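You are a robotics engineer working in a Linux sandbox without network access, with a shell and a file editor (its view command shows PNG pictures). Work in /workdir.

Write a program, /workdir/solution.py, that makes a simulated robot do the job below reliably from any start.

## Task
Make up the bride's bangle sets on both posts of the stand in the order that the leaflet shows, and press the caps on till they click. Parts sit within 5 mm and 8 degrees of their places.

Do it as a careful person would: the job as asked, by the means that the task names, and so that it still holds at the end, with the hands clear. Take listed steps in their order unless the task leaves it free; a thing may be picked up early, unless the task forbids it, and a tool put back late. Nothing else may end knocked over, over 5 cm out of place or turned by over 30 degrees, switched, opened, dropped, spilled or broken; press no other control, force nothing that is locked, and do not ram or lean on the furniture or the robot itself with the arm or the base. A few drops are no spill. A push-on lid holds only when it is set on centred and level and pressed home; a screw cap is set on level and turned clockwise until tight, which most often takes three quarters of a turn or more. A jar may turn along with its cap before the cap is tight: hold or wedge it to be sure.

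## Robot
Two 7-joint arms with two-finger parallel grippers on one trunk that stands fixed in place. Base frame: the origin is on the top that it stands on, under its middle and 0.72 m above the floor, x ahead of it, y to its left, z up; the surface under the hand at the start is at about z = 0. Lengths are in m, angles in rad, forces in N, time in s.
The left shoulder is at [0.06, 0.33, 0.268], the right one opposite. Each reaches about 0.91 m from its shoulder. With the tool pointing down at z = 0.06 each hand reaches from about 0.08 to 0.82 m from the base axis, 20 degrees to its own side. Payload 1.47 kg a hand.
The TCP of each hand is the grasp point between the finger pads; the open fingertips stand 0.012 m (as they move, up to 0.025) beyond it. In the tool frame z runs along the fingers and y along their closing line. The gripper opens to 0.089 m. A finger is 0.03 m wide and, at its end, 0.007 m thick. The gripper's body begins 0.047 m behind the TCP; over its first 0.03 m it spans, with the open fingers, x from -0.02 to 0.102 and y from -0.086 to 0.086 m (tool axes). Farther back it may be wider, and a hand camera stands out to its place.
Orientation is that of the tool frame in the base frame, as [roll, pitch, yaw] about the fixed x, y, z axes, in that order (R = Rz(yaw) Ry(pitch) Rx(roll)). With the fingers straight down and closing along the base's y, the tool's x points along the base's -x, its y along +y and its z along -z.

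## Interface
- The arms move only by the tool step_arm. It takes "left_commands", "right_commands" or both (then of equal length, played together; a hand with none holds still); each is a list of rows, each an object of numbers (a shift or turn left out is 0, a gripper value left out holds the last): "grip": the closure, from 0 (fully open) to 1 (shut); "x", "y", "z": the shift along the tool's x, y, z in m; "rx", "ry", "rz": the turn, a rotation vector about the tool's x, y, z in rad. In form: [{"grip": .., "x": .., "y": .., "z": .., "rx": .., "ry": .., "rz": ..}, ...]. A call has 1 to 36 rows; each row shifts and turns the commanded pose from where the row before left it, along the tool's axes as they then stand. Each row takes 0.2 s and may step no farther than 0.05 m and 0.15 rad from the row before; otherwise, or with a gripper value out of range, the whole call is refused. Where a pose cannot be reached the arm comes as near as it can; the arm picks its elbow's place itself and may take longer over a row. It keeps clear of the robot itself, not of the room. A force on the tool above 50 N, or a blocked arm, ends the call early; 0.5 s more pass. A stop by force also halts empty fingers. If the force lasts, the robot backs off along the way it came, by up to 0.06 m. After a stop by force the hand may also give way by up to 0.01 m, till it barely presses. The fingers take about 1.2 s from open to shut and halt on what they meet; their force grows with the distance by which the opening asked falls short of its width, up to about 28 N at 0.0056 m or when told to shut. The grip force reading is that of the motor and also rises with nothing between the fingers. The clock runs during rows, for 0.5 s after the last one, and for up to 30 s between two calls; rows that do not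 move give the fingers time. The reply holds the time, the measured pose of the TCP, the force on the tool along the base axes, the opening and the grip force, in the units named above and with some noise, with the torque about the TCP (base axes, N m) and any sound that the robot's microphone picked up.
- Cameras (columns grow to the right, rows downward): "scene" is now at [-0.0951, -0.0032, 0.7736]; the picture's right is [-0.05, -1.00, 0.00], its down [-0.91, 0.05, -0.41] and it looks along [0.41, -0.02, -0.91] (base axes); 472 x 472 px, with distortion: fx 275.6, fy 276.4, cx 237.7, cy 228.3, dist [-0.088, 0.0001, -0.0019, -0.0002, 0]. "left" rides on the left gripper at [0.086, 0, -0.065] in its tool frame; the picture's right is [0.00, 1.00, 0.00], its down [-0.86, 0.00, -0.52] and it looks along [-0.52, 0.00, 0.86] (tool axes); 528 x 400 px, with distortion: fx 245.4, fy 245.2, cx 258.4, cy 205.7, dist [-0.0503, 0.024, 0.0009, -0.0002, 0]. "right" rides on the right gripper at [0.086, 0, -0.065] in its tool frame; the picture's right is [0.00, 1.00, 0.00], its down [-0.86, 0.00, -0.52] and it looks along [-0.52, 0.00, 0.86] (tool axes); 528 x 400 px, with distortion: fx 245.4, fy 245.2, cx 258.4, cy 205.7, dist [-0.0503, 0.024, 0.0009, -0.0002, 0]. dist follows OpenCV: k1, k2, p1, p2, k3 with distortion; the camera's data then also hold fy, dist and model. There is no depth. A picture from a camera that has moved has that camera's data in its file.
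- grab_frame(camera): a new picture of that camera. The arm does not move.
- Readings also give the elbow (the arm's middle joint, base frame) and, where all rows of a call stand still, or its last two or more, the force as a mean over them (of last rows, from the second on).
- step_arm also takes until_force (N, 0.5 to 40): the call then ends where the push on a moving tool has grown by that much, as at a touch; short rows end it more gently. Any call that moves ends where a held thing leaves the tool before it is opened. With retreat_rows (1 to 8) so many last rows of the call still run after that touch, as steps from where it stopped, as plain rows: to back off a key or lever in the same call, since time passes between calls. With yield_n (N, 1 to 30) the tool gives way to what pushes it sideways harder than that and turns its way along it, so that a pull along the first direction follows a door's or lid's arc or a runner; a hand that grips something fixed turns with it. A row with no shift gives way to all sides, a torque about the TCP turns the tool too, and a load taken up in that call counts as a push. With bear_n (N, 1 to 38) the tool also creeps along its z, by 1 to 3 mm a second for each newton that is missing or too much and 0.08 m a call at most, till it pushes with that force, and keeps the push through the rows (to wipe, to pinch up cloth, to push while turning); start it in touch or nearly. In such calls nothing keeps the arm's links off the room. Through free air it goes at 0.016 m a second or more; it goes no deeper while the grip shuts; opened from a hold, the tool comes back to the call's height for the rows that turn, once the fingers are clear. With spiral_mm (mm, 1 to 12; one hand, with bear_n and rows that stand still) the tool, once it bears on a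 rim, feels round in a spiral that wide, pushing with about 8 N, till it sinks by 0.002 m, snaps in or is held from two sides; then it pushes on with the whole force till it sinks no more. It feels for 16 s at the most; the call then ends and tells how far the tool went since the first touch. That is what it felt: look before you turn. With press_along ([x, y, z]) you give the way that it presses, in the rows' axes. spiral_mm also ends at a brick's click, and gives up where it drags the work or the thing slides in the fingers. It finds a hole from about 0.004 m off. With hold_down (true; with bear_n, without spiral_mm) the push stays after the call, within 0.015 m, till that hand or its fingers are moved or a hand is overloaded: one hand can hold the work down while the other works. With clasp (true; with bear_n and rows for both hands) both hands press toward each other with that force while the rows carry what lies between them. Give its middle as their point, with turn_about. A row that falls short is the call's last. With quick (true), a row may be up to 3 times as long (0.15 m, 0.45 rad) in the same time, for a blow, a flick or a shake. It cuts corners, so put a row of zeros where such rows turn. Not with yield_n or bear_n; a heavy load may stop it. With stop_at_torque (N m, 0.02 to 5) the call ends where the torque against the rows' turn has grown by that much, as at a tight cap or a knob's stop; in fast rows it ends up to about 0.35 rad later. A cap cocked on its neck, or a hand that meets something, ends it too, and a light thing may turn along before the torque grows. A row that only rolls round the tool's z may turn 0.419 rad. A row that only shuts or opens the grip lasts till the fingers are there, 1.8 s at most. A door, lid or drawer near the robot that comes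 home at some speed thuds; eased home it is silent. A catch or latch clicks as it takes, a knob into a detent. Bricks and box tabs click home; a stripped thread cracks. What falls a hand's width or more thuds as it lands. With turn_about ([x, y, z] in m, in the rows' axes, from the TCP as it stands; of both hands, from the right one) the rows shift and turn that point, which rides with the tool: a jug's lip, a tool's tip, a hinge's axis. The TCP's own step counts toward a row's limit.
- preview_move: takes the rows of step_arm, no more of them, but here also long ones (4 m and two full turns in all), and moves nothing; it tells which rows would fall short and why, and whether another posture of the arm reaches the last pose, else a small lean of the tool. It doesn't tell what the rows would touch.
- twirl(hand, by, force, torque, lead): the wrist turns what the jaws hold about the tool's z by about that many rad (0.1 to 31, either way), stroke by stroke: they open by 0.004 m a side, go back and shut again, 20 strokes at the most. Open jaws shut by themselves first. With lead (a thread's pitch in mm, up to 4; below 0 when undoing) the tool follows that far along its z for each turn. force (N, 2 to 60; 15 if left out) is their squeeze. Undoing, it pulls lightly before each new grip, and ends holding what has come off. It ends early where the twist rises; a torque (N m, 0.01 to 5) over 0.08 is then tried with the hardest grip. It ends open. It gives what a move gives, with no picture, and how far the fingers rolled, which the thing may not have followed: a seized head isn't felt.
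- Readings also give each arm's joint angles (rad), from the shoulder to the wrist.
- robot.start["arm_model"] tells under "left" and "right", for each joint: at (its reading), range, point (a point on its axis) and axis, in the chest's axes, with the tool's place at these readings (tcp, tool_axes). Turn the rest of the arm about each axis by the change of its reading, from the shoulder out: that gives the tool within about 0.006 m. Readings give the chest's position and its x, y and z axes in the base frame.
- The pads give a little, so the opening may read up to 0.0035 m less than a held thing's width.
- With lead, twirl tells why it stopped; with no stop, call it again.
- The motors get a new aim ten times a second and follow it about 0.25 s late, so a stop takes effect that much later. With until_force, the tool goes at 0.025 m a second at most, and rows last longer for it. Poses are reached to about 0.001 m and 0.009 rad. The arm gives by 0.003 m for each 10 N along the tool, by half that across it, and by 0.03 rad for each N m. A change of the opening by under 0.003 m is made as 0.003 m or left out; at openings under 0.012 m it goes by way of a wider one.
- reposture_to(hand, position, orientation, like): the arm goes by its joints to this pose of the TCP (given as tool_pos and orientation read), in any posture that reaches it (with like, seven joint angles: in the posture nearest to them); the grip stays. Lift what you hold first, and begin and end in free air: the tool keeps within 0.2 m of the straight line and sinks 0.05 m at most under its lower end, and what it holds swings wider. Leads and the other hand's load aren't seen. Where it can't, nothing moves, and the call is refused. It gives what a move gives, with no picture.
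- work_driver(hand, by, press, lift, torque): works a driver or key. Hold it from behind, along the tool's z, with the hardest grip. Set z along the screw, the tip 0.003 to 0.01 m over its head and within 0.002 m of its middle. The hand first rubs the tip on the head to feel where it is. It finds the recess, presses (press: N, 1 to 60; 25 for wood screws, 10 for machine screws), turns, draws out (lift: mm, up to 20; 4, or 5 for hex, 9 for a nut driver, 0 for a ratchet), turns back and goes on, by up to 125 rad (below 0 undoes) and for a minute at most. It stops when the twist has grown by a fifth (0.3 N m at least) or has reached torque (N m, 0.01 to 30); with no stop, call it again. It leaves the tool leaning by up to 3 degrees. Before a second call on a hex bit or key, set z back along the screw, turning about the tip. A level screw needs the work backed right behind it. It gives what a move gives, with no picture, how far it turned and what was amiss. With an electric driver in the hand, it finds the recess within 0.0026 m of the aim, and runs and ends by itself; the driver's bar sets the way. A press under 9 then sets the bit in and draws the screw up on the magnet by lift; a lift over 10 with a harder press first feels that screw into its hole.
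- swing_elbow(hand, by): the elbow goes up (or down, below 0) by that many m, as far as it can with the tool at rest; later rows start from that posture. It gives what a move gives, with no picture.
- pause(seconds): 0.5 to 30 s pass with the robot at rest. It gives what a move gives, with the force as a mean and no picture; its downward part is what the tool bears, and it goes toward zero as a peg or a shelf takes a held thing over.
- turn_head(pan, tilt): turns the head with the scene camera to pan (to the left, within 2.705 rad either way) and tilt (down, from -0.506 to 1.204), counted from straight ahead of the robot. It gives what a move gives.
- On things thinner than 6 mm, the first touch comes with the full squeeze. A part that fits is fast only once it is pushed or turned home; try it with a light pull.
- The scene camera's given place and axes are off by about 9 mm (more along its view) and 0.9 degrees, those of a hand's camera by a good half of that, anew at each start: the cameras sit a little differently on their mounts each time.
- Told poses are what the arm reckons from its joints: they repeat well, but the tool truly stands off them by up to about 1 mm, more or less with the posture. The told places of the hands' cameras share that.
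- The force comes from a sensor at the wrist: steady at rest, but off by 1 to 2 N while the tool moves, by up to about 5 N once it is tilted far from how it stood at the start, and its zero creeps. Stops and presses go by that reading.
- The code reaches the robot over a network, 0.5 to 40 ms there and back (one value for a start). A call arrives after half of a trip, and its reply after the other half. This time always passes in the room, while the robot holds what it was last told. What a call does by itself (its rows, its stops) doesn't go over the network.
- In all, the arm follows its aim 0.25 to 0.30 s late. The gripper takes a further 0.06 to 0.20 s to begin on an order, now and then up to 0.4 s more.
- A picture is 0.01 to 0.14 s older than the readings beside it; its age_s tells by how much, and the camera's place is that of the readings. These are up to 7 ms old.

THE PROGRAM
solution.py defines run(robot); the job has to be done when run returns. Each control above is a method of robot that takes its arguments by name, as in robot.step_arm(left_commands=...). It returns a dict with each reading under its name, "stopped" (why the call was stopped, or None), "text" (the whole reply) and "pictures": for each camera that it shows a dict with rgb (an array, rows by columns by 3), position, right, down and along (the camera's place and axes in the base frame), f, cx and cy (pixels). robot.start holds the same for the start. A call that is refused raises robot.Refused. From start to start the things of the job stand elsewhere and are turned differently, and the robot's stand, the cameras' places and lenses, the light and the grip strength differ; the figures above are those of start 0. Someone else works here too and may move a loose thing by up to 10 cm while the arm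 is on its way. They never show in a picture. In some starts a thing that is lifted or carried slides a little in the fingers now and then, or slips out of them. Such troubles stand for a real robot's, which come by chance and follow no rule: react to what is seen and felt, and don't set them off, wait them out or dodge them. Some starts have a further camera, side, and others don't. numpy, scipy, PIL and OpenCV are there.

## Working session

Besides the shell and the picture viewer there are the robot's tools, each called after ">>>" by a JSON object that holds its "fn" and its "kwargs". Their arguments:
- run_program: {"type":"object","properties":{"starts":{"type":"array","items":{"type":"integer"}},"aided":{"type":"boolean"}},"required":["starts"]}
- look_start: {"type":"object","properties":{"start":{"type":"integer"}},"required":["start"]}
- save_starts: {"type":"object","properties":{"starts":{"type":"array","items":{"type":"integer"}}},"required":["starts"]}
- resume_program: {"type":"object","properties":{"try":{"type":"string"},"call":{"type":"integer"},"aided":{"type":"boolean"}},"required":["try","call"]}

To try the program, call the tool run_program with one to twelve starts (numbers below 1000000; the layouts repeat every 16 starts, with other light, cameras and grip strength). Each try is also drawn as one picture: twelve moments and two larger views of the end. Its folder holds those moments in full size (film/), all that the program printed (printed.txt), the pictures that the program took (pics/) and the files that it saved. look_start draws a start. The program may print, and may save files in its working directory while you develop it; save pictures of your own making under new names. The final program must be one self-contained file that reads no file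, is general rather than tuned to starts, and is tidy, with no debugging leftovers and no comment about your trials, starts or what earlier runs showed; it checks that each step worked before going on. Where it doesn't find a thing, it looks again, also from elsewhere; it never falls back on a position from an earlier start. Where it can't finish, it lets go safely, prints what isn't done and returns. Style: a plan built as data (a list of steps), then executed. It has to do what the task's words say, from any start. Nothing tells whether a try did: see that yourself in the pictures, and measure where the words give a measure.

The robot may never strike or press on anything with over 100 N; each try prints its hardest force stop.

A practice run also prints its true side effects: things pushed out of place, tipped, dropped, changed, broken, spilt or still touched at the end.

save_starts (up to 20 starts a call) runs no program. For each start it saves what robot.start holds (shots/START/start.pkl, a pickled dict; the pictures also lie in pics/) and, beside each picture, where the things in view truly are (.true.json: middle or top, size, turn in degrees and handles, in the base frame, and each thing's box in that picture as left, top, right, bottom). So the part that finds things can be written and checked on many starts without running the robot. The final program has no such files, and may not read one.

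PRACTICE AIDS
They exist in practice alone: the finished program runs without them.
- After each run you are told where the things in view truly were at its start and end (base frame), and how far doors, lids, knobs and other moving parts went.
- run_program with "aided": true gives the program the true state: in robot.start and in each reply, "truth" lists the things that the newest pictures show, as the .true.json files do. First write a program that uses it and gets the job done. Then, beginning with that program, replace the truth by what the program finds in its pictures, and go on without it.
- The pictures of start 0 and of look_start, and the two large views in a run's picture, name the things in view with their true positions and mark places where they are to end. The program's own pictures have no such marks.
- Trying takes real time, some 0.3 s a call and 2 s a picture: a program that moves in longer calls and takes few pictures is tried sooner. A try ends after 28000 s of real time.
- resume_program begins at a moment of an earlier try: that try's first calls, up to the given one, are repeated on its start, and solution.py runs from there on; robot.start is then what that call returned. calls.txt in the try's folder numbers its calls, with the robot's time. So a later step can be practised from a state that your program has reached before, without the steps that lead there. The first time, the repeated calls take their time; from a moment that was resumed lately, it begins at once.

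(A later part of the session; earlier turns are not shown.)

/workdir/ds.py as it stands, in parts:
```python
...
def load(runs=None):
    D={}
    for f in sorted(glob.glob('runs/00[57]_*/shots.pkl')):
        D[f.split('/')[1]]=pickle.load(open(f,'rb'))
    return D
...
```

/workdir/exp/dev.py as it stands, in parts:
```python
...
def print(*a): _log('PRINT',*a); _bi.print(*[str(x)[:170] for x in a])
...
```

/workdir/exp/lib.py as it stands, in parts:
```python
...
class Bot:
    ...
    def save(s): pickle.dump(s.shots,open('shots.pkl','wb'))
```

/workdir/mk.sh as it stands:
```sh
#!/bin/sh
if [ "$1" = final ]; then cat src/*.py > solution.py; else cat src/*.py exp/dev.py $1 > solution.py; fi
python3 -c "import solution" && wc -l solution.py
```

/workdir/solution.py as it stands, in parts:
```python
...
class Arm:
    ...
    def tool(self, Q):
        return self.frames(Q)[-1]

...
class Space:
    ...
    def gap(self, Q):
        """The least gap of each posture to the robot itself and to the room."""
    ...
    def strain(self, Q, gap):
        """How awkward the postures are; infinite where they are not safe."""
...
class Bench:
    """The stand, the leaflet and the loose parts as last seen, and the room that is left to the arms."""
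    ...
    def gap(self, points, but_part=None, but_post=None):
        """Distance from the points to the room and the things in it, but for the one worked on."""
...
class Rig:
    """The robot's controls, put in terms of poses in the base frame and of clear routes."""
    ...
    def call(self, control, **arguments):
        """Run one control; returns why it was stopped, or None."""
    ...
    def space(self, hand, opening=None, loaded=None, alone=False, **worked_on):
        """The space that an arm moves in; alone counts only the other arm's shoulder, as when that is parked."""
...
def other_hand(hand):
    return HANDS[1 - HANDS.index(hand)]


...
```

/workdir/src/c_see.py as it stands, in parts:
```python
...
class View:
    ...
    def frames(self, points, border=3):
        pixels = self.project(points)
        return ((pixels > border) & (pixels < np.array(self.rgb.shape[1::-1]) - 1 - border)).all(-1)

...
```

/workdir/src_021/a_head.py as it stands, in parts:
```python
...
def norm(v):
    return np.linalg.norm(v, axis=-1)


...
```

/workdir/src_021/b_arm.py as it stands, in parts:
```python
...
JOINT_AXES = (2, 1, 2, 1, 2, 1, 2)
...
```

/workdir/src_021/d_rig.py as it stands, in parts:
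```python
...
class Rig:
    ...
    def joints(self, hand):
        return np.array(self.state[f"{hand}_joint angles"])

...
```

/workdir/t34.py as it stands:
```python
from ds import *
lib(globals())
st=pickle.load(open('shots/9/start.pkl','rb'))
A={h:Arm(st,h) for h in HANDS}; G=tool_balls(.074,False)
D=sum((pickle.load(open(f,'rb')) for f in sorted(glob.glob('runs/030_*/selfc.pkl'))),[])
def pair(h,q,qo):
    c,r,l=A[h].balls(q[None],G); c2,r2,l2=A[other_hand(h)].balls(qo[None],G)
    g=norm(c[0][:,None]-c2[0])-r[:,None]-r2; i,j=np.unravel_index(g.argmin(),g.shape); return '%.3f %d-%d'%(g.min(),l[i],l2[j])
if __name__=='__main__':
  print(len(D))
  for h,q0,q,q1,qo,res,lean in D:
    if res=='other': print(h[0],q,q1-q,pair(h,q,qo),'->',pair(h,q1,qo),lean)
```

>>> {"fn": "run_program", "kwargs": {"starts": [9,7,25], "aided": true}}

```text
start 9: the program ran to its end; ended at 626 s after 325 calls; force stops 0; side effects: none; picture: runs/031_start9/film.png
truly, at the start (base frame, m): kara bangle middle [0.229, -0.317, 0.008], turned -50.0 degrees; kara bangle middle [0.171, -0.577, 0.008], turned 97.0 degrees; lac bangle middle [0.109, -0.846, 0.006], turned 32.0 degrees; lac bangle middle [0.34, -0.113, 0.006], turned 24.0 degrees; lac bangle middle [0.251, -0.677, 0.006], turned 168.0 degrees; lac bangle middle [0.106, -0.225, 0.006], turned 48.0 degrees; pearl bangle middle [0.06, -0.629, 0.006], turned 133.0 degrees; pearl bangle middle [0.355, -0.212, 0.006], turned 159.0 degrees; lac bangle middle [0.264, -0.956, 0.006], turned 166.0 degrees; lac bangle middle [0.141, -0.069, 0.006], turned 96.0 degrees; kara bangle middle [0.385, -0.402, 0.008], turned -80.0 degrees; kara bangle middle [0.41, -0.644, 0.008], turned -56.0 degrees;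 post cap middle [0.156, -0.457, 0.013], turned -42.0 degrees; post cap middle [0.342, -0.773, 0.013], turned 101.0 degrees; candle middle [0.385, 0.045, 0.039], turned -180.0 degrees; candle middle [0.445, 0.045, 0.039], turned -180.0 degrees
truly, at the end (base frame, m): kara bangle middle [0.229, -0.317, 0.008], turned -50.0 degrees; kara bangle middle [0.171, -0.577, 0.008], turned 97.0 degrees; lac bangle middle [0.109, -0.846, 0.006], turned 32.0 degrees; lac bangle middle [0.34, -0.113, 0.006], turned 24.0 degrees; lac bangle middle [0.251, -0.677, 0.006], turned 168.0 degrees; lac bangle middle [0.106, -0.225, 0.006], turned 48.0 degrees; pearl bangle middle [0.06, -0.629, 0.006], turned 133.0 degrees; pearl bangle middle [0.355, -0.212, 0.006], turned 159.0 degrees; lac bangle middle [0.264, -0.956, 0.006], turned 166.0 degrees; kara bangle middle [0.385, -0.402, 0.008], turned -80.0 degrees; kara bangle middle [0.41, -0.644, 0.008], turned -56.0 degrees; post cap middle [0.342, -0.773, 0.013], turned 101.0 degrees; candle middle [0.385, 0.105, 0.039], turned -180.0 degrees; candle middle [0.385, 0.045, 0.039], turned -180.0 degrees; candle ferrule middle [0.29, 0.115, 0.017], turned -180.0 degrees; candle middle [0.445, 0.105, 0.039], turned -180.0 degrees
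[ 2.1  -0.77 -0.09  1.77 -0.61  2.19  0.55] ('None', [], 3.0999999999999996)
[ 2.11 -0.77 -0.09  1.77 -0.61  2.19  0.54] ('None', [], 3.1000000000000014)

start 7: the program ran to its end; ended at 602 s after 316 calls; force stops 0; side effects: none; picture: runs/031_start7/film.png
truly, at the start (base frame, m): kara bangle middle [0.13, -0.632, 0.008], turned -48.0 degrees; kara bangle middle [0.265, -0.862, 0.008], turned -53.0 degrees; lac bangle middle [0.213, -0.983, 0.006], turned -49.0 degrees; lac bangle middle [0.206, -0.278, 0.006], turned -48.0 degrees; lac bangle middle [0.436, -0.84, 0.006], turned 55.0 degrees; lac bangle middle [0.275, -0.391, 0.006], turned 108.0 degrees; pearl bangle middle [0.41, -0.658, 0.006], turned -48.0 degrees; pearl bangle middle [0.447, -0.337, 0.006], turned -3.0 degrees; lac bangle middle [0.485, -0.991, 0.006], turned 134.0 degrees; lac bangle middle [0.318, -0.142, 0.006], turned 175.0 degrees; kara bangle middle [0.386, -0.486, 0.008], turned -168.0 degrees; kara bangle middle [0.043, -0.951, 0.008], turned -160.0 degrees; post cap middle [0.499, -0.246, 0.013], turned -50.0 degrees; post cap middle [0.135, -0.806, 0.013], turned 172.0 degrees; candle middle [0.385, -0.055, 0.039], turned -180.0 degrees; candle middle [0.445, -0.055, 0.039], turned -180.0 degrees
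truly, at the end (base frame, m): kara bangle middle [0.13, -0.632, 0.008], turned -48.0 degrees; kara bangle middle [0.265, -0.862, 0.008], turned -53.0 degrees; lac bangle middle [0.213, -0.983, 0.006], turned -49.0 degrees; lac bangle middle [0.206, -0.278, 0.006], turned -48.0 degrees; lac bangle middle [0.436, -0.84, 0.006], turned 55.0 degrees; lac bangle middle [0.275, -0.391, 0.006], turned 108.0 degrees; pearl bangle middle [0.41, -0.658, 0.006], turned -48.0 degrees; pearl bangle middle [0.447, -0.337, 0.006], turned -3.0 degrees; lac bangle middle [0.485, -0.991, 0.006], turned 134.0 degrees; lac bangle middle [0.318, -0.142, 0.006], turned 175.0 degrees; kara bangle middle [0.386, -0.486, 0.008], turned -168.0 degrees; kara bangle middle [0.043, -0.951, 0.008], turned -160.0 degrees; post cap middle [0.499, -0.246, 0.013], turned -50.0 degrees; post cap middle [0.135, -0.806, 0.013], turned 172.0 degrees; candle middle [0.385, -0.055, 0.039], turned -180.0 degrees; candle ferrule middle [0.29, -0.06, 0.017], turned -180.0 degrees
[ 2.1  -0.78 -0.09  1.77 -0.61  2.18  0.55] ('None', [], 3.0999999999999996)
[ 2.11 -0.77 -0.09  1.77 -0.61  2.19  0.55] ('None', [], 3.099999999999998)

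start 25: the program ran to its end; ended at 618 s after 323 calls; force stops 0; side effects: none; picture: runs/031_start25/film.png
truly, at the start (base frame, m): kara bangle middle [0.229, -0.317, 0.008], turned -50.0 degrees; kara bangle middle [0.171, -0.577, 0.008], turned 97.0 degrees; lac bangle middle [0.109, -0.846, 0.006], turned 32.0 degrees; lac bangle middle [0.34, -0.113, 0.006], turned 24.0 degrees; lac bangle middle [0.251, -0.677, 0.006], turned 168.0 degrees; lac bangle middle [0.106, -0.225, 0.006], turned 48.0 degrees; pearl bangle middle [0.06, -0.629, 0.006], turned 133.0 degrees; pearl bangle middle [0.355, -0.212, 0.006], turned 159.0 degrees; lac bangle middle [0.264, -0.956, 0.006], turned 166.0 degrees; lac bangle middle [0.141, -0.069, 0.006], turned 96.0 degrees; kara bangle middle [0.385, -0.402, 0.008], turned -80.0 degrees; kara bangle middle [0.41, -0.644, 0.008], turned -56.0 degrees; post cap middle [0.156, -0.457, 0.013], turned -42.0 degrees; post cap middle [0.342, -0.773, 0.013], turned 101.0 degrees; candle middle [0.445, 0.045, 0.039], turned -180.0 degrees; candle middle [0.385, 0.045, 0.039], turned -180.0 degrees
truly, at the end (base frame, m): kara bangle middle [0.229, -0.317, 0.008], turned -50.0 degrees; kara bangle middle [0.171, -0.577, 0.008], turned 97.0 degrees; lac bangle middle [0.109, -0.846, 0.006], turned 32.0 degrees; lac bangle middle [0.34, -0.113, 0.006], turned 24.0 degrees; lac bangle middle [0.251, -0.677, 0.006], turned 168.0 degrees; lac bangle middle [0.106, -0.225, 0.006], turned 48.0 degrees; pearl bangle middle [0.06, -0.629, 0.006], turned 133.0 degrees; pearl bangle middle [0.355, -0.212, 0.006], turned 159.0 degrees; lac bangle middle [0.264, -0.956, 0.006], turned 166.0 degrees; lac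 bangle middle [0.141, -0.069, 0.006], turned 96.0 degrees; kara bangle middle [0.385, -0.402, 0.008], turned -80.0 degrees; kara bangle middle [0.41, -0.644, 0.008], turned -56.0 degrees; post cap middle [0.156, -0.457, 0.013], turned -42.0 degrees; post cap middle [0.342, -0.773, 0.013], turned 101.0 degrees; candle middle [0.385, 0.045, 0.039], turned -180.0 degrees; candle middle [0.445, 0.045, 0.039], turned -180.0 degrees
[ 2.1  -0.77 -0.09  1.77 -0.61  2.19  0.55] ('None', [], 3.1000000000000014)
[ 2.1  -0.77 -0.09  1.78 -0.61  2.18  0.55] ('None', [], 3.1999999999999993)
```

```bash
cd /workdir && ./mk.sh final; cat > t36.py <<'E'
from t34 import *
D=sum((pickle.load(open(f,'rb')) for f in sorted(glob.glob('runs/031_*/selfc.pkl'))),[])
L=[d for d in D if d[8]]; print(len(D),len(L))
x=np.array([abs(d[3]-d[1]).max() for d in L]); t=np.array([d[7] for d in L]); c=np.polyfit(x,t,1); print(c,np.quantile(t-np.polyval(c,x),[0,.05,.5,.95,1]))
def dev(h,q,q1): return max(norm(a[0]-b[0])[0] for a,b in zip(A[h].frames(q[None]),A[h].frames(q1[None])))
print(np.quantile([dev(d[0],d[2],d[3]) for d in L],[.5,.9,.97,.99,1])*1e3)
for h,q0,q,q1,qo,res,lean,dt,tag in D:
    e=dt-np.polyval(c,abs(q1-q0).max())
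    if res!='None' or dev(h,q,q1)>.025 or lean or (tag and e>.5): print(tag,h[0],q,q1-q,'dev %.3f'%dev(h,q,q1),'dt %.1f'%e,min(pair(h,u,qo) for u in np.linspace(q0,q,20)),res[:8],lean)
E
python3 t36.py | head -50
```

```text
1589 solution.py
560 398
[1.1  0.77] [-0.77 -0.1  -0.02  0.14  0.81]
[  3.68  12.29 186.58 372.06 372.73]
case r [ 0.01 -1.11  0.34  1.83  0.29  1.91 -0.75] [ 2.1   0.34 -0.43 -0.06 -0.91  0.27  1.3 ] dev 0.372 dt -0.0 0.346 7-5 None []
case r [ 0.01 -1.11  0.34  1.83  0.29  1.91 -0.75] [ 2.1   0.34 -0.43 -0.06 -0.91  0.27  1.3 ] dev 0.372 dt 0.1 0.045 7-6 None []
long l [ 1.14 -0.31  0.31  2.05  0.09  1.4  -0.7 ] [-0.03 -0.01  0.02  0.    0.01 -0.   -0.01] dev 0.003 dt 0.8 0.039 7-7 None []
long l [-2.43 -1.04 -0.02  1.81  0.12  2.45 -2.2 ] [ 0.15 -0.   -0.01  0.   -0.   -0.01  0.14] dev 0.034 dt 0.0 0.187 4-7 None []
long r [ 0.81 -0.99 -0.15  1.58 -0.44  2.69 -0.7 ] [-1.04  0.1   0.04  0.11  0.06 -0.35 -0.91] dev 0.208 dt 0.1 0.306 2-7 None []
long r [-1.73 -1.   -0.04  1.88 -0.09  2.25 -2.2 ] [ 0.11 -0.   -0.01 -0.   -0.02  0.01  0.09] dev 0.025 dt -0.0 0.208 3-7 None []
long l [-1.83 -1.15 -0.05  2.21  0.07  2.2  -2.4 ] [ 0.12 -0.01 -0.03  0.   -0.01 -0.01  0.11] dev 0.032 dt -0.0 0.221 3-6 None []
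long r [-0.42 -0.19 -0.02  1.6  -0.    1.75  0.1 ] [-0.01 -0.    0.01  0.   -0.    0.   -0.  ] dev 0.002 dt 0.7 0.146 7-6 None []
long l [-0.79 -1.21 -0.01  2.42  0.05  2.02 -2.6 ] [ 0.09 -0.   -0.03  0.   -0.02 -0.    0.08] dev 0.025 dt 0.1 0.228 7-6 None []
case r [ 0.01 -1.11  0.34  1.83  0.29  1.91 -0.75] [ 2.1   0.34 -0.43 -0.06 -0.91  0.27  1.3 ] dev 0.373 dt -0.0 0.348 7-5 None []
case r [ 0.01 -1.11  0.34  1.83  0.29  1.91 -0.75] [ 2.1   0.34 -0.43 -0.06 -0.91  0.27  1.3 ] dev 0.372 dt -0.0 0.045 7-6 None []
long r [ 2.71 -0.99 -0.34  1.38 -0.63  2.64 -0.3 ] [-1.62  0.43  0.12  0.14  0.48 -0.47 -1.13] dev 0.261 dt -0.1 0.081 7-6 None []
long l [-0.72 -0.3   0.32  1.76  0.06  1.63  0.8 ] [ 0.03  0.   -0.02  0.   -0.01 -0.    0.  ] dev 0.002 dt 0.7 0.232 2-7 None []
long r [ 0.07 -0.89 -0.06  1.69 -0.08  2.31  0.5 ] [-0.24  0.69  0.44 -0.08  0.19 -0.57 -2.78] dev 0.351 dt -0.8 0.073 7-6 refused  []
long l [-0.05 -0.36 -0.13  1.9   0.05  1.67 -2.2 ] [ 0.03  0.   -0.02 -0.   -0.01  0.    0.01] dev 0.002 dt 0.7 0.245 2-7 None []
long r [-0.73 -1.14  0.01  2.04 -0.18  2.2   1.2 ] [ 0.49  0.78 -0.17  0.07  0.08 -0.7  -1.6 ] dev 0.354 dt -0.8 0.063 2-7 refused  []
long l [-1.46 -0.89  0.07  1.57  0.09  2.46  0.6 ] [ 1.29  0.63 -0.09 -0.17 -0.12 -0.39 -0.89] dev 0.284 dt -0.8 0.247 3-6 refused  []
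long l [ 2.36 -0.91 -0.37  1.35 -0.45  2.56 -1.  ] [-1.16  0.31  0.05  0.08  0.32 -0.25 -0.88] dev 0.194 dt -0.0 0.209 7-6 None []
case r [ 0.01 -1.11  0.34  1.83  0.29  1.91 -0.75] [ 2.1   0.34 -0.43 -0.06 -0.91  0.27  1.3 ] dev 0.372 dt -0.0 0.348 7-5 None []
case r [ 0.01 -1.11  0.34  1.83  0.29  1.91 -0.75] [ 2.1   0.34 -0.43 -0.06 -0.91  0.27  1.3 ] dev 0.372 dt -0.0 0.045 7-6 None []
long r [-2.01 -0.99  0.1   1.67  0.12  2.47 -0.6 ] [ 0.57  0.04 -0.03  0.01 -0.04 -0.05  0.53] dev 0.122 dt -0.0 0.124 3-6 None []
long r [-0.04 -0.52  0.61  1.38  0.16  2.13  1.3 ] [ 0. -0. -0.  0. -0. -0. -0.] dev 0.001 dt 0.7 0.065 7-6 None []
long r [-2.23 -1.01  0.27  1.77  0.1   2.39  1.8 ] [ 0.88  0.15 -0.14  0.01 -0.09 -0.04  0.75] dev 0.186 dt -0.0 0.105 7-6 None []
long r [ 1.8  -0.42 -0.52  1.44 -0.37  1.98 -2.2 ] [-0.02  0.    0.01 -0.    0.01  0.   -0.01] dev 0.003 dt 0.7 0.123 7-6 None []
long r [-0.04 -0.16  0.06  1.48 -0.07  1.95  2.6 ] [ 0.01  0.   -0.01 -0.   -0.    0.   -0.  ] dev 0.000 dt 0.8 0.089 7-6 None []
long r [ 1.55 -1.12 -0.01  2.25 -0.18  1.99  1.4 ] [ 0.05  0.   -0.01 -0.   -0.01  0.01  0.04] dev 0.013 dt 0.7 0.148 7-6 None []
```

```bash
cd /workdir && cat > t37.py <<'E'
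from t34 import *
D+=sum((pickle.load(open(f,'rb')) for f in sorted(glob.glob('runs/031_*/selfc.pkl'))),[])
def dev(h,q,q1): return max(norm(a[0]-b[0])[0] for a,b in zip(A[h].frames(q[None]),A[h].frames(q1[None])))
def feat(h,q):
    a=A[h]; *joints,(p,R)=a.frames(q[None])
    spins=np.stack([s*f[1][:,:,x] for s,x,f in zip(a.sign,JOINT_AXES,joints)],1); levers=p[:,None]-np.stack([f[0] for f in joints],1)
    J=np.concatenate([np.cross(spins,levers),.3*spins],2)[0]
    return np.linalg.svd(J)[1][-1], norm((joints[4][0][0]-a.shoulder)[:2]), norm((p[0]-a.shoulder)[:2]), p[0,2], q[5], q[1], R[0,2,2]
if __name__=='__main__':
  X=np.array([(dev(d[0],d[2],d[3]),*feat(d[0],d[2])) for d in D if not d[5].startswith('ref')])
  np.set_printoptions(precision=3)
  print('dev smin wristr toolr z q6 q2 zz'); print(np.unique(X[X[:,0]>.012].round(2),axis=0))
  for k,n in ((1,'smin'),(2,'wr'),(3,'toolr')):
    o=np.argsort(X[:,k])[:50]; print(n,' '.join('%.3f:%d'%(x[k],x[0]*1e3) for x in X[o]))
  o=np.argsort(-X[:,5])[:50]; print('q6',' '.join('%.2f:%d'%(x[5],x[0]*1e3) for x in X[o]))
  print([np.round(feat(d[0],d[2]),2) for d in D if d[5].startswith('ref') and len(d)>7])
E
python3 t37.py
```

```text
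dev smin wristr toolr z q6 q2 zz
[[ 0.01  0.11  0.27  0.33  0.44  1.82 -0.49 -1.  ]
 [ 0.01  0.13  0.09  0.13  0.56  2.34 -0.83 -1.  ]
 [ 0.01  0.13  0.14  0.2   0.52  2.11 -0.7  -1.  ]
 [ 0.01  0.13  0.23  0.24  0.45  2.11 -0.81 -0.98]
 [ 0.01  0.13  0.27  0.33  0.31  1.44 -0.55 -0.99]
 [ 0.01  0.13  0.27  0.34  0.3   1.39 -0.62 -1.  ]
 [ 0.01  0.13  0.32  0.36  0.26  1.59 -0.91 -1.  ]
 [ 0.01  0.14  0.08  0.17  0.53  2.13 -0.85 -0.99]
 [ 0.01  0.14  0.23  0.25  0.46  2.19 -1.   -0.99]
 [ 0.01  0.15  0.09  0.18  0.5   2.05 -0.89 -0.99]
 [ 0.01  0.15  0.14  0.24  0.42  1.68 -0.83 -0.99]
 [ 0.01  0.16  0.09  0.19  0.3   1.58 -1.14 -0.99]
 [ 0.01  0.16  0.13  0.23  0.33  1.54 -0.96 -0.99]
 [ 0.01  0.17  0.04  0.12  0.42  1.99 -1.12 -0.99]
 [ 0.01  0.17  0.04  0.15  0.41  1.83 -1.16 -0.98]
 [ 0.01  0.17  0.05  0.11  0.39  2.01 -1.14 -1.  ]
 [ 0.01  0.17  0.05  0.14  0.41  1.93 -1.09 -0.99]
 [ 0.01  0.17  0.07  0.12  0.31  1.87 -1.2  -0.99]
 [ 0.01  0.17  0.12  0.17  0.37  1.87 -0.95 -0.99]
 [ 0.01  0.18  0.03  0.09  0.39  2.07 -1.18 -0.99]
 [ 0.02  0.14  0.1   0.04  0.55  2.59 -1.   -1.  ]
 [ 0.02  0.16  0.12  0.16  0.44  2.18 -1.   -0.99]
 [ 0.02  0.17  0.06  0.16  0.37  1.83 -1.17 -0.98]
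 [ 0.02  0.17  0.07  0.15  0.38  1.85 -1.09 -1.  ]
 [ 0.02  0.17  0.09  0.16  0.36  1.84 -1.03 -1.  ]
 [ 0.02  0.17  0.11  0.15  0.37  1.91 -0.99 -0.99]
 [ 0.03  0.16  0.02  0.08  0.5   2.25 -1.   -1.  ]
 [ 0.03  0.16  0.04  0.02  0.51  2.45 -1.04 -0.99]
 [ 0.03  0.18  0.02  0.06  0.42  2.2  -1.15 -0.99]
 [ 0.03  0.18  0.04  0.09  0.36  2.02 -1.21 -1.  ]
 [ 0.12  0.14  0.07  0.05  0.54  2.47 -0.99 -1.  ]
 [ 0.19  0.11  0.19  0.18  0.57  2.56 -0.91 -1.  ]
 [ 0.19  0.15  0.12  0.09  0.51  2.39 -1.01 -0.99]
 [ 0.21  0.14  0.11  0.13  0.54  2.69 -0.99 -0.98]
 [ 0.26  0.11  0.21  0.21  0.55  2.64 -0.99 -1.  ]
 [ 0.37  0.13  0.16  0.2   0.54  1.91 -1.11 -0.9 ]]
smin 0.025:8 0.033:1 0.033:2 0.033:4 0.034:4 0.034:2 0.036:0 0.036:1 0.037:0 0.038:2 0.038:4 0.040:3 0.040:1 0.041:1 0.043:3 0.044:1 0.047:3 0.048:2 0.049:4 0.050:2 0.050:4 0.051:2 0.051:2 0.051:1 0.053:0 0.053:3 0.055:1 0.057:3 0.059:7 0.060:3 0.061:2 0.061:1 0.062:7 0.062:8 0.063:8 0.064:5 0.064:1 0.064:2 0.065:2 0.066:9 0.067:0 0.068:1 0.069:1 0.069:11 0.069:1 0.069:2 0.072:1 0.073:8 0.073:2 0.074:5
wr 0.012:1 0.013:4 0.015:4 0.019:25 0.019:1 0.020:10 0.020:1 0.025:32 0.025:1 0.026:9 0.029:6 0.029:7 0.031:8 0.032:13 0.033:1 0.033:10 0.034:4 0.035:25 0.035:12 0.036:4 0.037:9 0.037:6 0.038:14 0.039:2 0.041:6 0.045:33 0.046:0 0.046:7 0.046:0 0.047:13 0.047:0 0.048:1 0.049:1 0.049:10 0.049:7 0.050:4 0.051:12 0.053:8 0.053:11 0.054:7 0.055:5 0.057:17 0.061:4 0.062:3 0.064:3 0.064:7 0.065:2 0.069:13 0.070:9 0.070:1
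toolr 0.024:33 0.029:10 0.039:11 0.045:16 0.046:4 0.049:9 0.049:121 0.051:1 0.051:4 0.052:6 0.055:1 0.062:5 0.063:32 0.066:1 0.073:1 0.073:10 0.077:4 0.080:25 0.083:4 0.088:185 0.090:13 0.091:7 0.091:25 0.092:3 0.093:0 0.093:4 0.095:1 0.096:9 0.097:5 0.097:1 0.098:6 0.101:7 0.106:10 0.107:0 0.114:13 0.116:2 0.116:2 0.117:1 0.118:13 0.119:0 0.120:1 0.124:7 0.124:12 0.126:1 0.127:208 0.128:1 0.128:5 0.128:14 0.129:10 0.129:2
q6 2.69:208 2.66:1 2.64:260 2.62:9 2.61:10 2.60:11 2.59:16 2.56:193 2.54:0 2.53:3 2.51:4 2.50:1 2.48:5 2.48:5 2.47:0 2.47:121 2.46:1 2.45:1 2.45:33 2.45:4 2.43:7 2.39:3 2.39:4 2.39:185 2.38:1 2.38:8 2.38:1 2.36:4 2.34:4 2.34:1 2.34:14 2.34:7 2.33:9 2.33:11 2.33:2 2.32:1 2.32:1 2.32:10 2.31:1 2.31:3 2.30:9 2.30:4 2.29:3 2.29:1 2.28:2 2.28:5 2.27:7 2.26:1 2.26:2 2.26:9
[array([ 0.14,  0.02,  0.09,  0.54,  2.31, -0.89, -1.  ]), array([ 0.17,  0.03,  0.07,  0.47,  2.2 , -1.14, -0.99]), array([ 0.13,  0.05,  0.05,  0.56,  2.46, -0.89, -1.  ])]
```

```bash
cd /workdir && grep -h "another posture" runs/*/printed.txt | wc -l; grep -l leant runs/*/*.txt; cat plan_test.py; python3 - <<'E'
import pickle
for n in range(32):
    s=pickle.load(open(f'shots/{n}/start.pkl','rb')); print([round(s[h+'_tool_pos'][2],2) for h in('left','right')],end=' ')
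print(list(s))
E
```

```text
5
runs/029_start27035/printed.txt
from ds import *
import json,sys,time,glob
from multiprocessing import Pool
lib(globals())
def things(n):
    T=[]
    for m in (n,n+16):
      for f in glob.glob(f'shots/{m}/pics/*.true.json'):
        j=json.load(open(f)); j=j if isinstance(j,list) else j.get('things',j)
        T+=j
    P=[]
    for t in T:
        if t['name'] in('kara bangle','lac bangle','pearl bangle','post cap') and all(norm(p.foot[:2]-t['centre'][:2])>.02 for p in P):
            P.append(Part(Counter({dict(k='gold',l='red',p='pearl')[t['name'][0]] if 'cap' not in t['name'] else 'cap':1}),at_height(t['centre'],0)))
    lf=[t for t in T if t['name']=='leaflet' and abs(t['centre'][1]-stand(n)[1])<.3]
    return P,(np.array([lf[0]['centre'][0]-.097,lf[0]['centre'][1],np.radians(lf[0]['yaw']+90)]) if lf else stand(n)+(.24,0,0))
EXTRA={2:[(.096,-.432)],6:[(.095,-.436)],11:[(.126,.513)]}
def one(n):
    class R: start=pickle.load(open(f'shots/{n}/start.pkl','rb'))
    job=Job(R); rig=job.rig; b=job.bench; H=job.handler; rig.state=dict(rig.state)
    b.middle=stand(n); b.posts=b.middle+np.array([[0,-.058,0],[0,.058,0]]); b.parts,b.leaflet=things(n)
    for e in EXTRA.get(n,[]):
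        if all(norm(p.foot[:2]-e)>.02 for p in b.parts): b.parts.append(Part(Counter(red=1),at_height(e,0)))
    rig.mounts=dict.fromkeys(['right'] if n in(7,9,15) else HANDS,0); out=[]; N=[0]
    def setq(h,q):
        N[0]+=1; rig.state[h+'_joint angles']=q; (p,),(A,)=rig.arms[h].tool(q[None]); rig.state[h+'_tool_pos']=p; rig.state[h+'_orientation']=Rotation.from_matrix(A).as_euler('xyz')
    rig.reposture=setq; rig.rows=lambda *a,**k:None; rig.look=lambda h:None; job.scout.sight_post=lambda *a:True
    t0=time.time(); k0=len(b.parts)
    for k,p in enumerate(list(b.parts)):
        post=k%2
        for t in range(8):
            g=H.choose_grasp(p,post)
            if not g: out.append(f'NOGRASP {p.kind} {p.foot[:2]} relay={bool(H.choose_grasp(p))}'); break
            load,way=g; h=load.hand; p.failures+=1; st='pick'
            try:
                rig.loaded[h]=False; rig.state[h+'_grip_width']=load.grip.wide; rig.reach(h,way[2])
                g2=rig.space(h,but_part=p).gap(way[2]).min()
                if way[0]>2 or abs(load.hold[3])>.3 or g2<.003: out.append(f'({p.foot[0]:.2f},{p.foot[1]:.2f}) {h[0]} {load.hold[3]} c{way[0]:.1f} g{g2*1e3:.0f}'+(str(way[2][[0,-1]]) if way[0]>3 else ''))
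                rig.loaded[h]=True; rig.state[h+'_grip_width']=load.grip.width; st='carry'
                w=H.ways_on(load,post)[0]; rig.reach(h,w[2]); rig.loaded[h]=False; st='look'; job.scout.look_at_stack(h,post); b.parts.remove(p); break
            except Trouble as e: out.append(f'TROUBLE {st} {p.foot[:2]} {str(e)[-10:]}')
    return f'{n}: {k0} parts {N[0]} moves {time.time()-t0:.0f}s '+'; '.join(out)
if __name__=='__main__':
    for r in Pool(2).map(one,[int(a) for a in sys.argv[1:]] or range(16)): print(r)
[0.36, 0.32] [0.33, 0.26] [0.28, 0.29] [0.32, 0.27] [0.29, 0.27] [0.3, 0.37] [0.35, 0.3] [0.36, 0.36] [0.33, 0.28] [0.31, 0.26] [0.28, 0.3] [0.31, 0.28] [0.29, 0.35] [0.27, 0.34] [0.3, 0.36] [0.33, 0.31] [0.33, 0.37] [0.37, 0.32] [0.37, 0.27] [0.33, 0.29] [0.36, 0.34] [0.31, 0.32] [0.34, 0.35] [0.37, 0.33] [0.31, 0.27] [0.29, 0.28] [0.37, 0.37] [0.36, 0.32] [0.34, 0.32] [0.26, 0.31] [0.37, 0.28] [0.27, 0.3] ['stopped', 'text', 'time_s', 'left_tool_pos', 'left_orientation', 'left_force', 'left_wrist_torque', 'left_grip_width', 'left_finger_force', 'left_joint angles', 'left_elbow', 'right_tool_pos', 'right_orientation', 'right_force', 'right_wrist_torque', 'right_grip_width', 'right_finger_force', 'right_joint angles', 'right_elbow', 'chest position', 'chest axes', 'head pan, tilt', 'pictures', 'arm_model']
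```

```bash
cd /workdir && grep "another posture" runs/*/printed.txt; grep -h "REPOSTURE.*another posture" runs/*/log.txt | cut -c1-260; cat > exp/selfe.py <<'E'

np.set_printoptions(precision=2,suppress=True,linewidth=200)
import pickle,time
def run(robot):
    b=Bench(); b.middle=np.array([.275,-.515,0]); b.posts=b.middle+np.array([[0,-.058,0],[0,.058,0]])
    rig=Rig(robot,b); rng=np.random.default_rng(int(abs(rig.joints('left')).sum()*1e3)); D=[]; t0=time.time()
    def go(h,q,tag='long'):
        (p,),(R,)=rig.arms[h].tool(q[None]); e=Rotation.from_matrix(R).as_euler("xyz").tolist()
        q0=rig.joints(h); t=rig.state['time_s']
        try: res=str(rig.call("reposture_to",hand=h,position=p.tolist(),like=q.tolist(),orientation=e))
        except Trouble as tr: res='refused '+str(tr)
        D.append((h,q0,q,rig.joints(h),rig.joints(other_hand(h)),res,[l for l in rig.state['text'].split('\n') if 'leant' in l],rig.state['time_s']-t,tag)); return res=='None'
    go('left',np.array([-.8,-0.6,0,1.9,0,1.84,0])); h='right'; arm=rig.arms[h]
    try:
      while time.time()-t0<500:
        sp=rig.space(h)
        Q=rng.uniform((-2.6,-1.25,-1.2,1.,-.8,-.4,-2.7),(2.6,.6,1.2,2.9,.8,.4,2.7),(600,7)); Q[:,5]+=np.pi-Q[:,1]-Q[:,3]
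        p,R=arm.tool(Q); g=sp.gap(Q); Q=Q[(g>.02)&(sp.strain(Q,g)<5)&(p[:,2]>.17)&(p[:,2]<.52)&(R[:,2,2]<-.88)]
        for q in Q:
            L=np.linspace(rig.joints(h),q,30); p,R=arm.tool(L)
            if R[3:,2,2].max()<-.85 and norm(p - np.linspace(p[0], p[-1], len(p))).max() < 0.14 and p[:, 2].min() > min(p[0, 2], p[-1, 2]) - 0.035 and sp.gap(L[2:]).min()>.015: go(h,q); break
    finally: pickle.dump(D,open('selfc.pkl','wb')); print(len(D))
E
cat src/*.py exp/selfe.py > solution.py
```

```text
runs/002_start1/printed.txt:[0.25, -0.33, 0.02] {'stopped': None, 'text': 'right hand would fall short: row 2 (row 2: joint 2, 7 at its end (1 is at the shoulder); short by 0.181 m and 0.0 rad; another posture of the arm reaches the last pose)', 'right hand would fall short': 'row 2 (row 2: joint 2, 7 at its end (1 is at the shoulder); short by 0.181 m and 0.0 rad; another posture of the arm reaches the last pose)', 'truth': [{'name': 'kara bangle', 'centre': [0.171, 0.175, 0.008], 'size': [0.062, 0.062, 0.016], 'yaw': 142.0, 'tilt': 0, 'foot_top_z': [0.0, 0.016]}, {'name': 'kara bangle', 'centre': [0.247, -0.182, 0.008], 'size': [0.062, 0.062, 0.016], 'yaw': -58.0, 'tilt': 0, 'foot_top_z': [0.0, 0.016]}, {'name': 'lac bangle', 'centre': [0.521, -0.232, 0.006], 'size': [0.062, 0.062, 0.012], 'yaw': 7.0, 'tilt': 0, 'foot_top_z': [0.0, 0.012]}, {'name': 'lac bangle', 'centre': [0.311, 0.293, 0.006], 'size': [0.062, 0.062, 0.012], 'yaw': 108.0, 'tilt': 0, 'foot_top_z': [0.0, 0.012]}, {'name': 'lac bangle', 'centre': [0.413, -0.076, 0.006], 'size': [0.062, 0.062, 0.012], 'yaw': 118.0, 'tilt': 0, 'foot_top_z': [0.0, 0.012]}, {'name': 'lac bangle', 'centre': [0.334, 0.452, 0.006], 'size': [0.062, 0.062, 0.012], 'yaw': -20.0, 'tilt': 0, 'foot_top_z': [0.0, 0.012]}, {'name': 'pearl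 bangle', 'centre': [0.316, -0.386, 0.006], 'size': [0.062, 0.062, 0.012], 'yaw': 167.0, 'tilt': 0, 'foot_top_z': [0.0, 0.012]}, {'name': 'pearl bangle', 'centre': [0.423, 0.153, 0.006], 'size': [0.062, 0.062, 0.012], 'yaw': 168.0, 'tilt': 0, 'foot_top_z': [0.0, 0.012]}, {'name': 'lac bangle', 'centre': [0.214, -0.33, 0.006], 'size': [0.062, 0.062, 0.012], 'yaw': -32.0, 'tilt': 0, 'foot_top_z': [0.0, 0.012]}, {'name': 'lac bangle', 'centre': [0.005, 0.216, 0.006], 'size': [0.062, 0.062, 0.012], 'yaw': -90.0, 'tilt': 0, 'foot_top_z': [0.0, 0.012]}, {'name': 'kara bangle', 'centre': [0.409, 0.304, 0.008], 'size': [0.062, 0.062, 0.016], 'yaw': -78.0, 'tilt': 0, 'foot_top_z': [0.0, 0.016]}, {'name': 'kara bangle', 'centre': [0.102, -0.076, 0.008], 'size': [0.062, 0.062, 0.016], 'yaw': 47.0, 'tilt': 0, 'foot_top_z': [0.0, 0.016]}, {'name': 'post cap', 'centre': [0.416, 0.024, 0.013], 'size': [0.06, 0.06, 0.026], 'yaw': 107.0, 'tilt': 0, 'foot_top_z': [0.0, 0.026]}, {'name': 'post cap', 'centre': [0.367, -0.181, 0.013], 'size': [0.06, 0.06, 0.026], 'yaw': 150.0, 'tilt': 0, 'foot_top_z': [0.0, 0.026]}, {'name': 'bridal bangle stand', 'centre': [0.273, -0.001, 0.057], 'size': [0.22, 0.1, 0.114], 'yaw': -91.0, 'tilt': 0, 'foot_top_z': [0.0, 0.114]}, {'name': 'leaflet', 'centre': [0.6, 0.073, 0.133], 'size': [0.42, 0.193, 0.265], 'yaw': -85.0, 'tilt': 0, 'foot_top_z': [0.0, 0.265]}], 'pictures': {}} 0.1452035903930664
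runs/011_start46/printed.txt:thread bangle 4 (pearl) onto the left post: the right arm took another posture
runs/011_start46/printed.txt:thread bangle 4 (pearl) onto the left post: the right arm took another posture
runs/011_start46/printed.txt:thread bangle 4 (pearl) onto the left post: the right arm took another posture
runs/011_start46/printed.txt:thread bangle 4 (pearl) onto the left post: the right arm took another posture
```

>>> {"fn": "run_program", "kwargs": {"starts": [9,7,25], "aided": true}}

```text
start 9: the program ran to its end; ended at 641 s after 203 calls; force stops 0; side effects: none; picture: runs/032_start9/film.png
truly, at the start (base frame, m): kara bangle middle [0.229, -0.317, 0.008], turned -50.0 degrees; kara bangle middle [0.171, -0.577, 0.008], turned 97.0 degrees; lac bangle middle [0.109, -0.846, 0.006], turned 32.0 degrees; lac bangle middle [0.34, -0.113, 0.006], turned 24.0 degrees; lac bangle middle [0.251, -0.677, 0.006], turned 168.0 degrees; lac bangle middle [0.106, -0.225, 0.006], turned 48.0 degrees; pearl bangle middle [0.06, -0.629, 0.006], turned 133.0 degrees; pearl bangle middle [0.355, -0.212, 0.006], turned 159.0 degrees; lac bangle middle [0.264, -0.956, 0.006], turned 166.0 degrees; lac bangle middle [0.141, -0.069, 0.006], turned 96.0 degrees; kara bangle middle [0.385, -0.402, 0.008], turned -80.0 degrees; kara bangle middle [0.41, -0.644, 0.008], turned -56.0 degrees; post cap middle [0.156, -0.457, 0.013], turned -42.0 degrees; post cap middle [0.342, -0.773, 0.013], turned 101.0 degrees; candle middle [0.385, 0.045, 0.039], turned -180.0 degrees; candle middle [0.445, 0.045, 0.039], turned -180.0 degrees
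truly, at the end (base frame, m): kara bangle middle [0.229, -0.317, 0.008], turned -50.0 degrees; kara bangle middle [0.171, -0.577, 0.008], turned 97.0 degrees; lac bangle middle [0.109, -0.846, 0.006], turned 32.0 degrees; lac bangle middle [0.34, -0.113, 0.006], turned 24.0 degrees; lac bangle middle [0.251, -0.677, 0.006], turned 168.0 degrees; lac bangle middle [0.106, -0.225, 0.006], turned 48.0 degrees; pearl bangle middle [0.06, -0.629, 0.006], turned 133.0 degrees; pearl bangle middle [0.355, -0.212, 0.006], turned 159.0 degrees; lac bangle middle [0.264, -0.956, 0.006], turned 166.0 degrees; lac bangle middle [0.141, -0.069, 0.006], turned 96.0 degrees; kara bangle middle [0.385, -0.402, 0.008], turned -80.0 degrees; kara bangle middle [0.41, -0.644, 0.008], turned -56.0 degrees; post cap middle [0.156, -0.457, 0.013], turned -42.0 degrees; post cap middle [0.342, -0.773, 0.013], turned 101.0 degrees
203

start 7: the program ran to its end; ended at 664 s after 213 calls; force stops 0; side effects: none; picture: runs/032_start7/film.png
truly, at the start (base frame, m): kara bangle middle [0.13, -0.632, 0.008], turned -48.0 degrees; kara bangle middle [0.265, -0.862, 0.008], turned -53.0 degrees; lac bangle middle [0.213, -0.983, 0.006], turned -49.0 degrees; lac bangle middle [0.206, -0.278, 0.006], turned -48.0 degrees; lac bangle middle [0.436, -0.84, 0.006], turned 55.0 degrees; lac bangle middle [0.275, -0.391, 0.006], turned 108.0 degrees; pearl bangle middle [0.41, -0.658, 0.006], turned -48.0 degrees; pearl bangle middle [0.447, -0.337, 0.006], turned -3.0 degrees; lac bangle middle [0.485, -0.991, 0.006], turned 134.0 degrees; lac bangle middle [0.318, -0.142, 0.006], turned 175.0 degrees; kara bangle middle [0.386, -0.486, 0.008], turned -168.0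 degrees; kara bangle middle [0.043, -0.951, 0.008], turned -160.0 degrees; post cap middle [0.499, -0.246, 0.013], turned -50.0 degrees; post cap middle [0.135, -0.806, 0.013], turned 172.0 degrees; candle middle [0.385, -0.055, 0.039], turned -180.0 degrees; candle middle [0.445, -0.055, 0.039], turned -180.0 degrees
truly, at the end (base frame, m): kara bangle middle [0.13, -0.632, 0.008], turned -48.0 degrees; kara bangle middle [0.265, -0.862, 0.008], turned -53.0 degrees; lac bangle middle [0.213, -0.983, 0.006], turned -49.0 degrees; lac bangle middle [0.206, -0.278, 0.006], turned -48.0 degrees; lac bangle middle [0.436, -0.84, 0.006], turned 55.0 degrees; lac bangle middle [0.275, -0.391, 0.006], turned 108.0 degrees; pearl bangle middle [0.41, -0.658, 0.006], turned -48.0 degrees; pearl bangle middle [0.447, -0.337, 0.006], turned -3.0 degrees; lac bangle middle [0.485, -0.991, 0.006], turned 134.0 degrees; lac bangle middle [0.318, -0.142, 0.006], turned 175.0 degrees; kara bangle middle [0.386, -0.486, 0.008], turned -168.0 degrees; kara bangle middle [0.043, -0.951, 0.008], turned -160.0 degrees; post cap middle [0.499, -0.246, 0.013], turned -50.0 degrees; post cap middle [0.135, -0.806, 0.013], turned 172.0 degrees; candle middle [0.385, 0.005, 0.039], turned -180.0 degrees; candle middle [0.385, -0.055, 0.039], turned -180.0 degrees
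213

start 25: the program ran to its end; ended at 662 s after 205 calls; force stops 0; side effects: none; picture: runs/032_start25/film.png
truly, at the start (base frame, m): kara bangle middle [0.229, -0.317, 0.008], turned -50.0 degrees; kara bangle middle [0.171, -0.577, 0.008], turned 97.0 degrees; lac bangle middle [0.109, -0.846, 0.006], turned 32.0 degrees; lac bangle middle [0.34, -0.113, 0.006], turned 24.0 degrees; lac bangle middle [0.251, -0.677, 0.006], turned 168.0 degrees; lac bangle middle [0.106, -0.225, 0.006], turned 48.0 degrees; pearl bangle middle [0.06, -0.629, 0.006], turned 133.0 degrees; pearl bangle middle [0.355, -0.212, 0.006], turned 159.0 degrees; lac bangle middle [0.264, -0.956, 0.006], turned 166.0 degrees; lac bangle middle [0.141, -0.069, 0.006], turned 96.0 degrees; kara bangle middle [0.385, -0.402, 0.008], turned -80.0 degrees; kara bangle middle [0.41, -0.644, 0.008], turned -56.0 degrees; post cap middle [0.156, -0.457, 0.013], turned -42.0 degrees; post cap middle [0.342, -0.773, 0.013], turned 101.0 degrees; candle middle [0.445, 0.045, 0.039], turned -180.0 degrees; candle middle [0.385, 0.045, 0.039], turned -180.0 degrees
truly, at the end (base frame, m): kara bangle middle [0.229, -0.317, 0.008], turned -50.0 degrees; kara bangle middle [0.171, -0.577, 0.008], turned 97.0 degrees; lac bangle middle [0.109, -0.846, 0.006], turned 32.0 degrees; lac bangle middle [0.34, -0.113, 0.006], turned 24.0 degrees; lac bangle middle [0.251, -0.677, 0.006], turned 168.0 degrees; lac bangle middle [0.106, -0.225, 0.006], turned 48.0 degrees; pearl bangle middle [0.06, -0.629, 0.006], turned 133.0 degrees; pearl bangle middle [0.355, -0.212, 0.006], turned 159.0 degrees; lac bangle middle [0.264, -0.956, 0.006], turned 166.0 degrees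; lac bangle middle [0.141, -0.069, 0.006], turned 96.0 degrees; kara bangle middle [0.385, -0.402, 0.008], turned -80.0 degrees; kara bangle middle [0.41, -0.644, 0.008], turned -56.0 degrees; post cap middle [0.156, -0.457, 0.013], turned -42.0 degrees; post cap middle [0.342, -0.773, 0.013], turned 101.0 degrees
205
```

```bash
cd /workdir && ./mk.sh final; cat > t38.py <<'E'
from t37 import *
D+=sum((pickle.load(open(f,'rb')) for f in sorted(glob.glob('runs/032_*/selfc.pkl'))),[])
X=np.array([(-1 if d[5].startswith('ref') else dev(d[0],d[2],d[3]),*feat(d[0],d[2]),*d[2]) for d in D if len(d)>7]); np.save('dev.npy',X)
print(len(X)); print('dev smin wristr toolr z q6 q2 zz q'); print(np.unique(X[abs(X[:,0])>.04].round(2),axis=0)[:,[0,2,3,4,7,8,9,10,11,12,13,14]][:45])
im=np.full((500,1500,3),255,np.uint8)
for n,(a,b) in enumerate(((6,4),(2,4),(6,2))):
    lo,hi=X[:,[a,b]].min(0),X[:,[a,b]].max(0); f=lambda x:(int(n*500+30+440*(x[0]-lo[0])/(hi[0]-lo[0])),int(470-440*(x[1]-lo[1])/(hi[1]-lo[1])))
    for x in X[np.argsort(abs(X[:,0]))]: cv2.circle(im,f(x[[a,b]]),1 if abs(x[0])<.02 else 3,(255,0,0) if x[0]<0 else (0,0,255) if x[0]>.04 else (0,180,255) if x[0]>.02 else (120,120,120),-1)
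    for t in np.arange(-1.2,1,.2 if a==6 else .1):
        if lo[0]<t<hi[0]: cv2.putText(im,'%.1f'%t,(f((t,0))[0]-10,495),0,.35,0)
    for t in np.arange(0,1,.05): cv2.putText(im,'%.2f'%t,(n*500,f((0,t))[1]+3),0,.35,0)
    cv2.putText(im,['x=q2 y=z','x=wrist r y=z','x=q2 y=wrist r'][n],(n*500+250,20),0,.6,0)
cv2.imwrite('v/s.jpg',im)
E
python3 t38.py
```

```text
1589 solution.py
1181
dev smin wristr toolr z q6 q2 zz q
[[-1.    0.05  0.05  0.56 -1.   -1.46 -0.89  0.07  1.57  0.09  2.46  0.6 ]
 [-1.    0.02  0.09  0.54 -1.    0.07 -0.89 -0.06  1.69 -0.08  2.31  0.5 ]
 [-1.    0.06  0.11  0.5  -0.99 -1.62 -1.09  0.1   1.9   0.32  2.26 -0.21]
 [-1.    0.07  0.12  0.48 -0.97  1.24 -1.22 -0.11  2.04 -0.32  2.13  1.74]
 [-1.    0.08  0.01  0.51 -0.97  0.33 -1.07 -0.16  1.82  0.14  2.42 -2.12]
 [-1.    0.13  0.05  0.5  -1.   -0.97 -1.2   0.08  1.82  0.08  2.51  1.49]
 [-1.    0.13  0.12  0.51 -0.98  2.16 -1.23  0.1   1.86  0.41  2.35  1.42]
 [-1.    0.03  0.07  0.47 -0.99 -0.73 -1.14  0.01  2.04 -0.18  2.2   1.2 ]
 [-1.    0.12  0.1   0.49 -0.97 -2.17 -1.24 -0.02  1.88  0.35  2.62  1.66]
 [ 0.11  0.18  0.16  0.49 -0.92 -2.39 -1.16  0.31  1.73  0.24  2.88  0.65]
 [ 0.12  0.07  0.05  0.54 -1.   -2.01 -0.99  0.1   1.67  0.12  2.47 -0.6 ]
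 [ 0.12  0.24  0.15  0.48 -0.93 -2.28 -1.15  0.54  1.79  0.16  2.35  2.05]
 [ 0.15  0.25  0.17  0.49 -0.97 -0.31 -1.22  0.45  1.71  0.32  2.46  2.17]
 [ 0.15  0.18  0.12  0.46 -0.97  1.71 -1.15 -0.4   1.91 -0.17  2.4  -1.75]
 [ 0.16  0.4   0.28  0.48 -0.89 -0.7  -1.22 -0.63  1.26 -0.44  2.73  1.9 ]
 [ 0.17  0.24  0.17  0.51 -0.99  1.29 -1.24 -0.16  1.55  0.02  2.89  0.84]
 [ 0.19  0.19  0.18  0.57 -1.    2.36 -0.91 -0.37  1.35 -0.45  2.56 -1.  ]
 [ 0.19  0.12  0.09  0.51 -0.99 -2.23 -1.01  0.27  1.77  0.1   2.39  1.8 ]
 [ 0.21  0.11  0.13  0.54 -0.98  0.81 -0.99 -0.15  1.58 -0.44  2.69 -0.7 ]
 [ 0.26  0.21  0.21  0.55 -1.    2.71 -0.99 -0.34  1.38 -0.63  2.64 -0.3 ]
 [ 0.37  0.16  0.2   0.54 -0.9   0.01 -1.11  0.34  1.83  0.29  1.91 -0.75]
 [ 0.45  0.17  0.22  0.51 -0.98 -0.48 -1.17 -0.3   1.77 -0.69  2.35 -0.91]]
```

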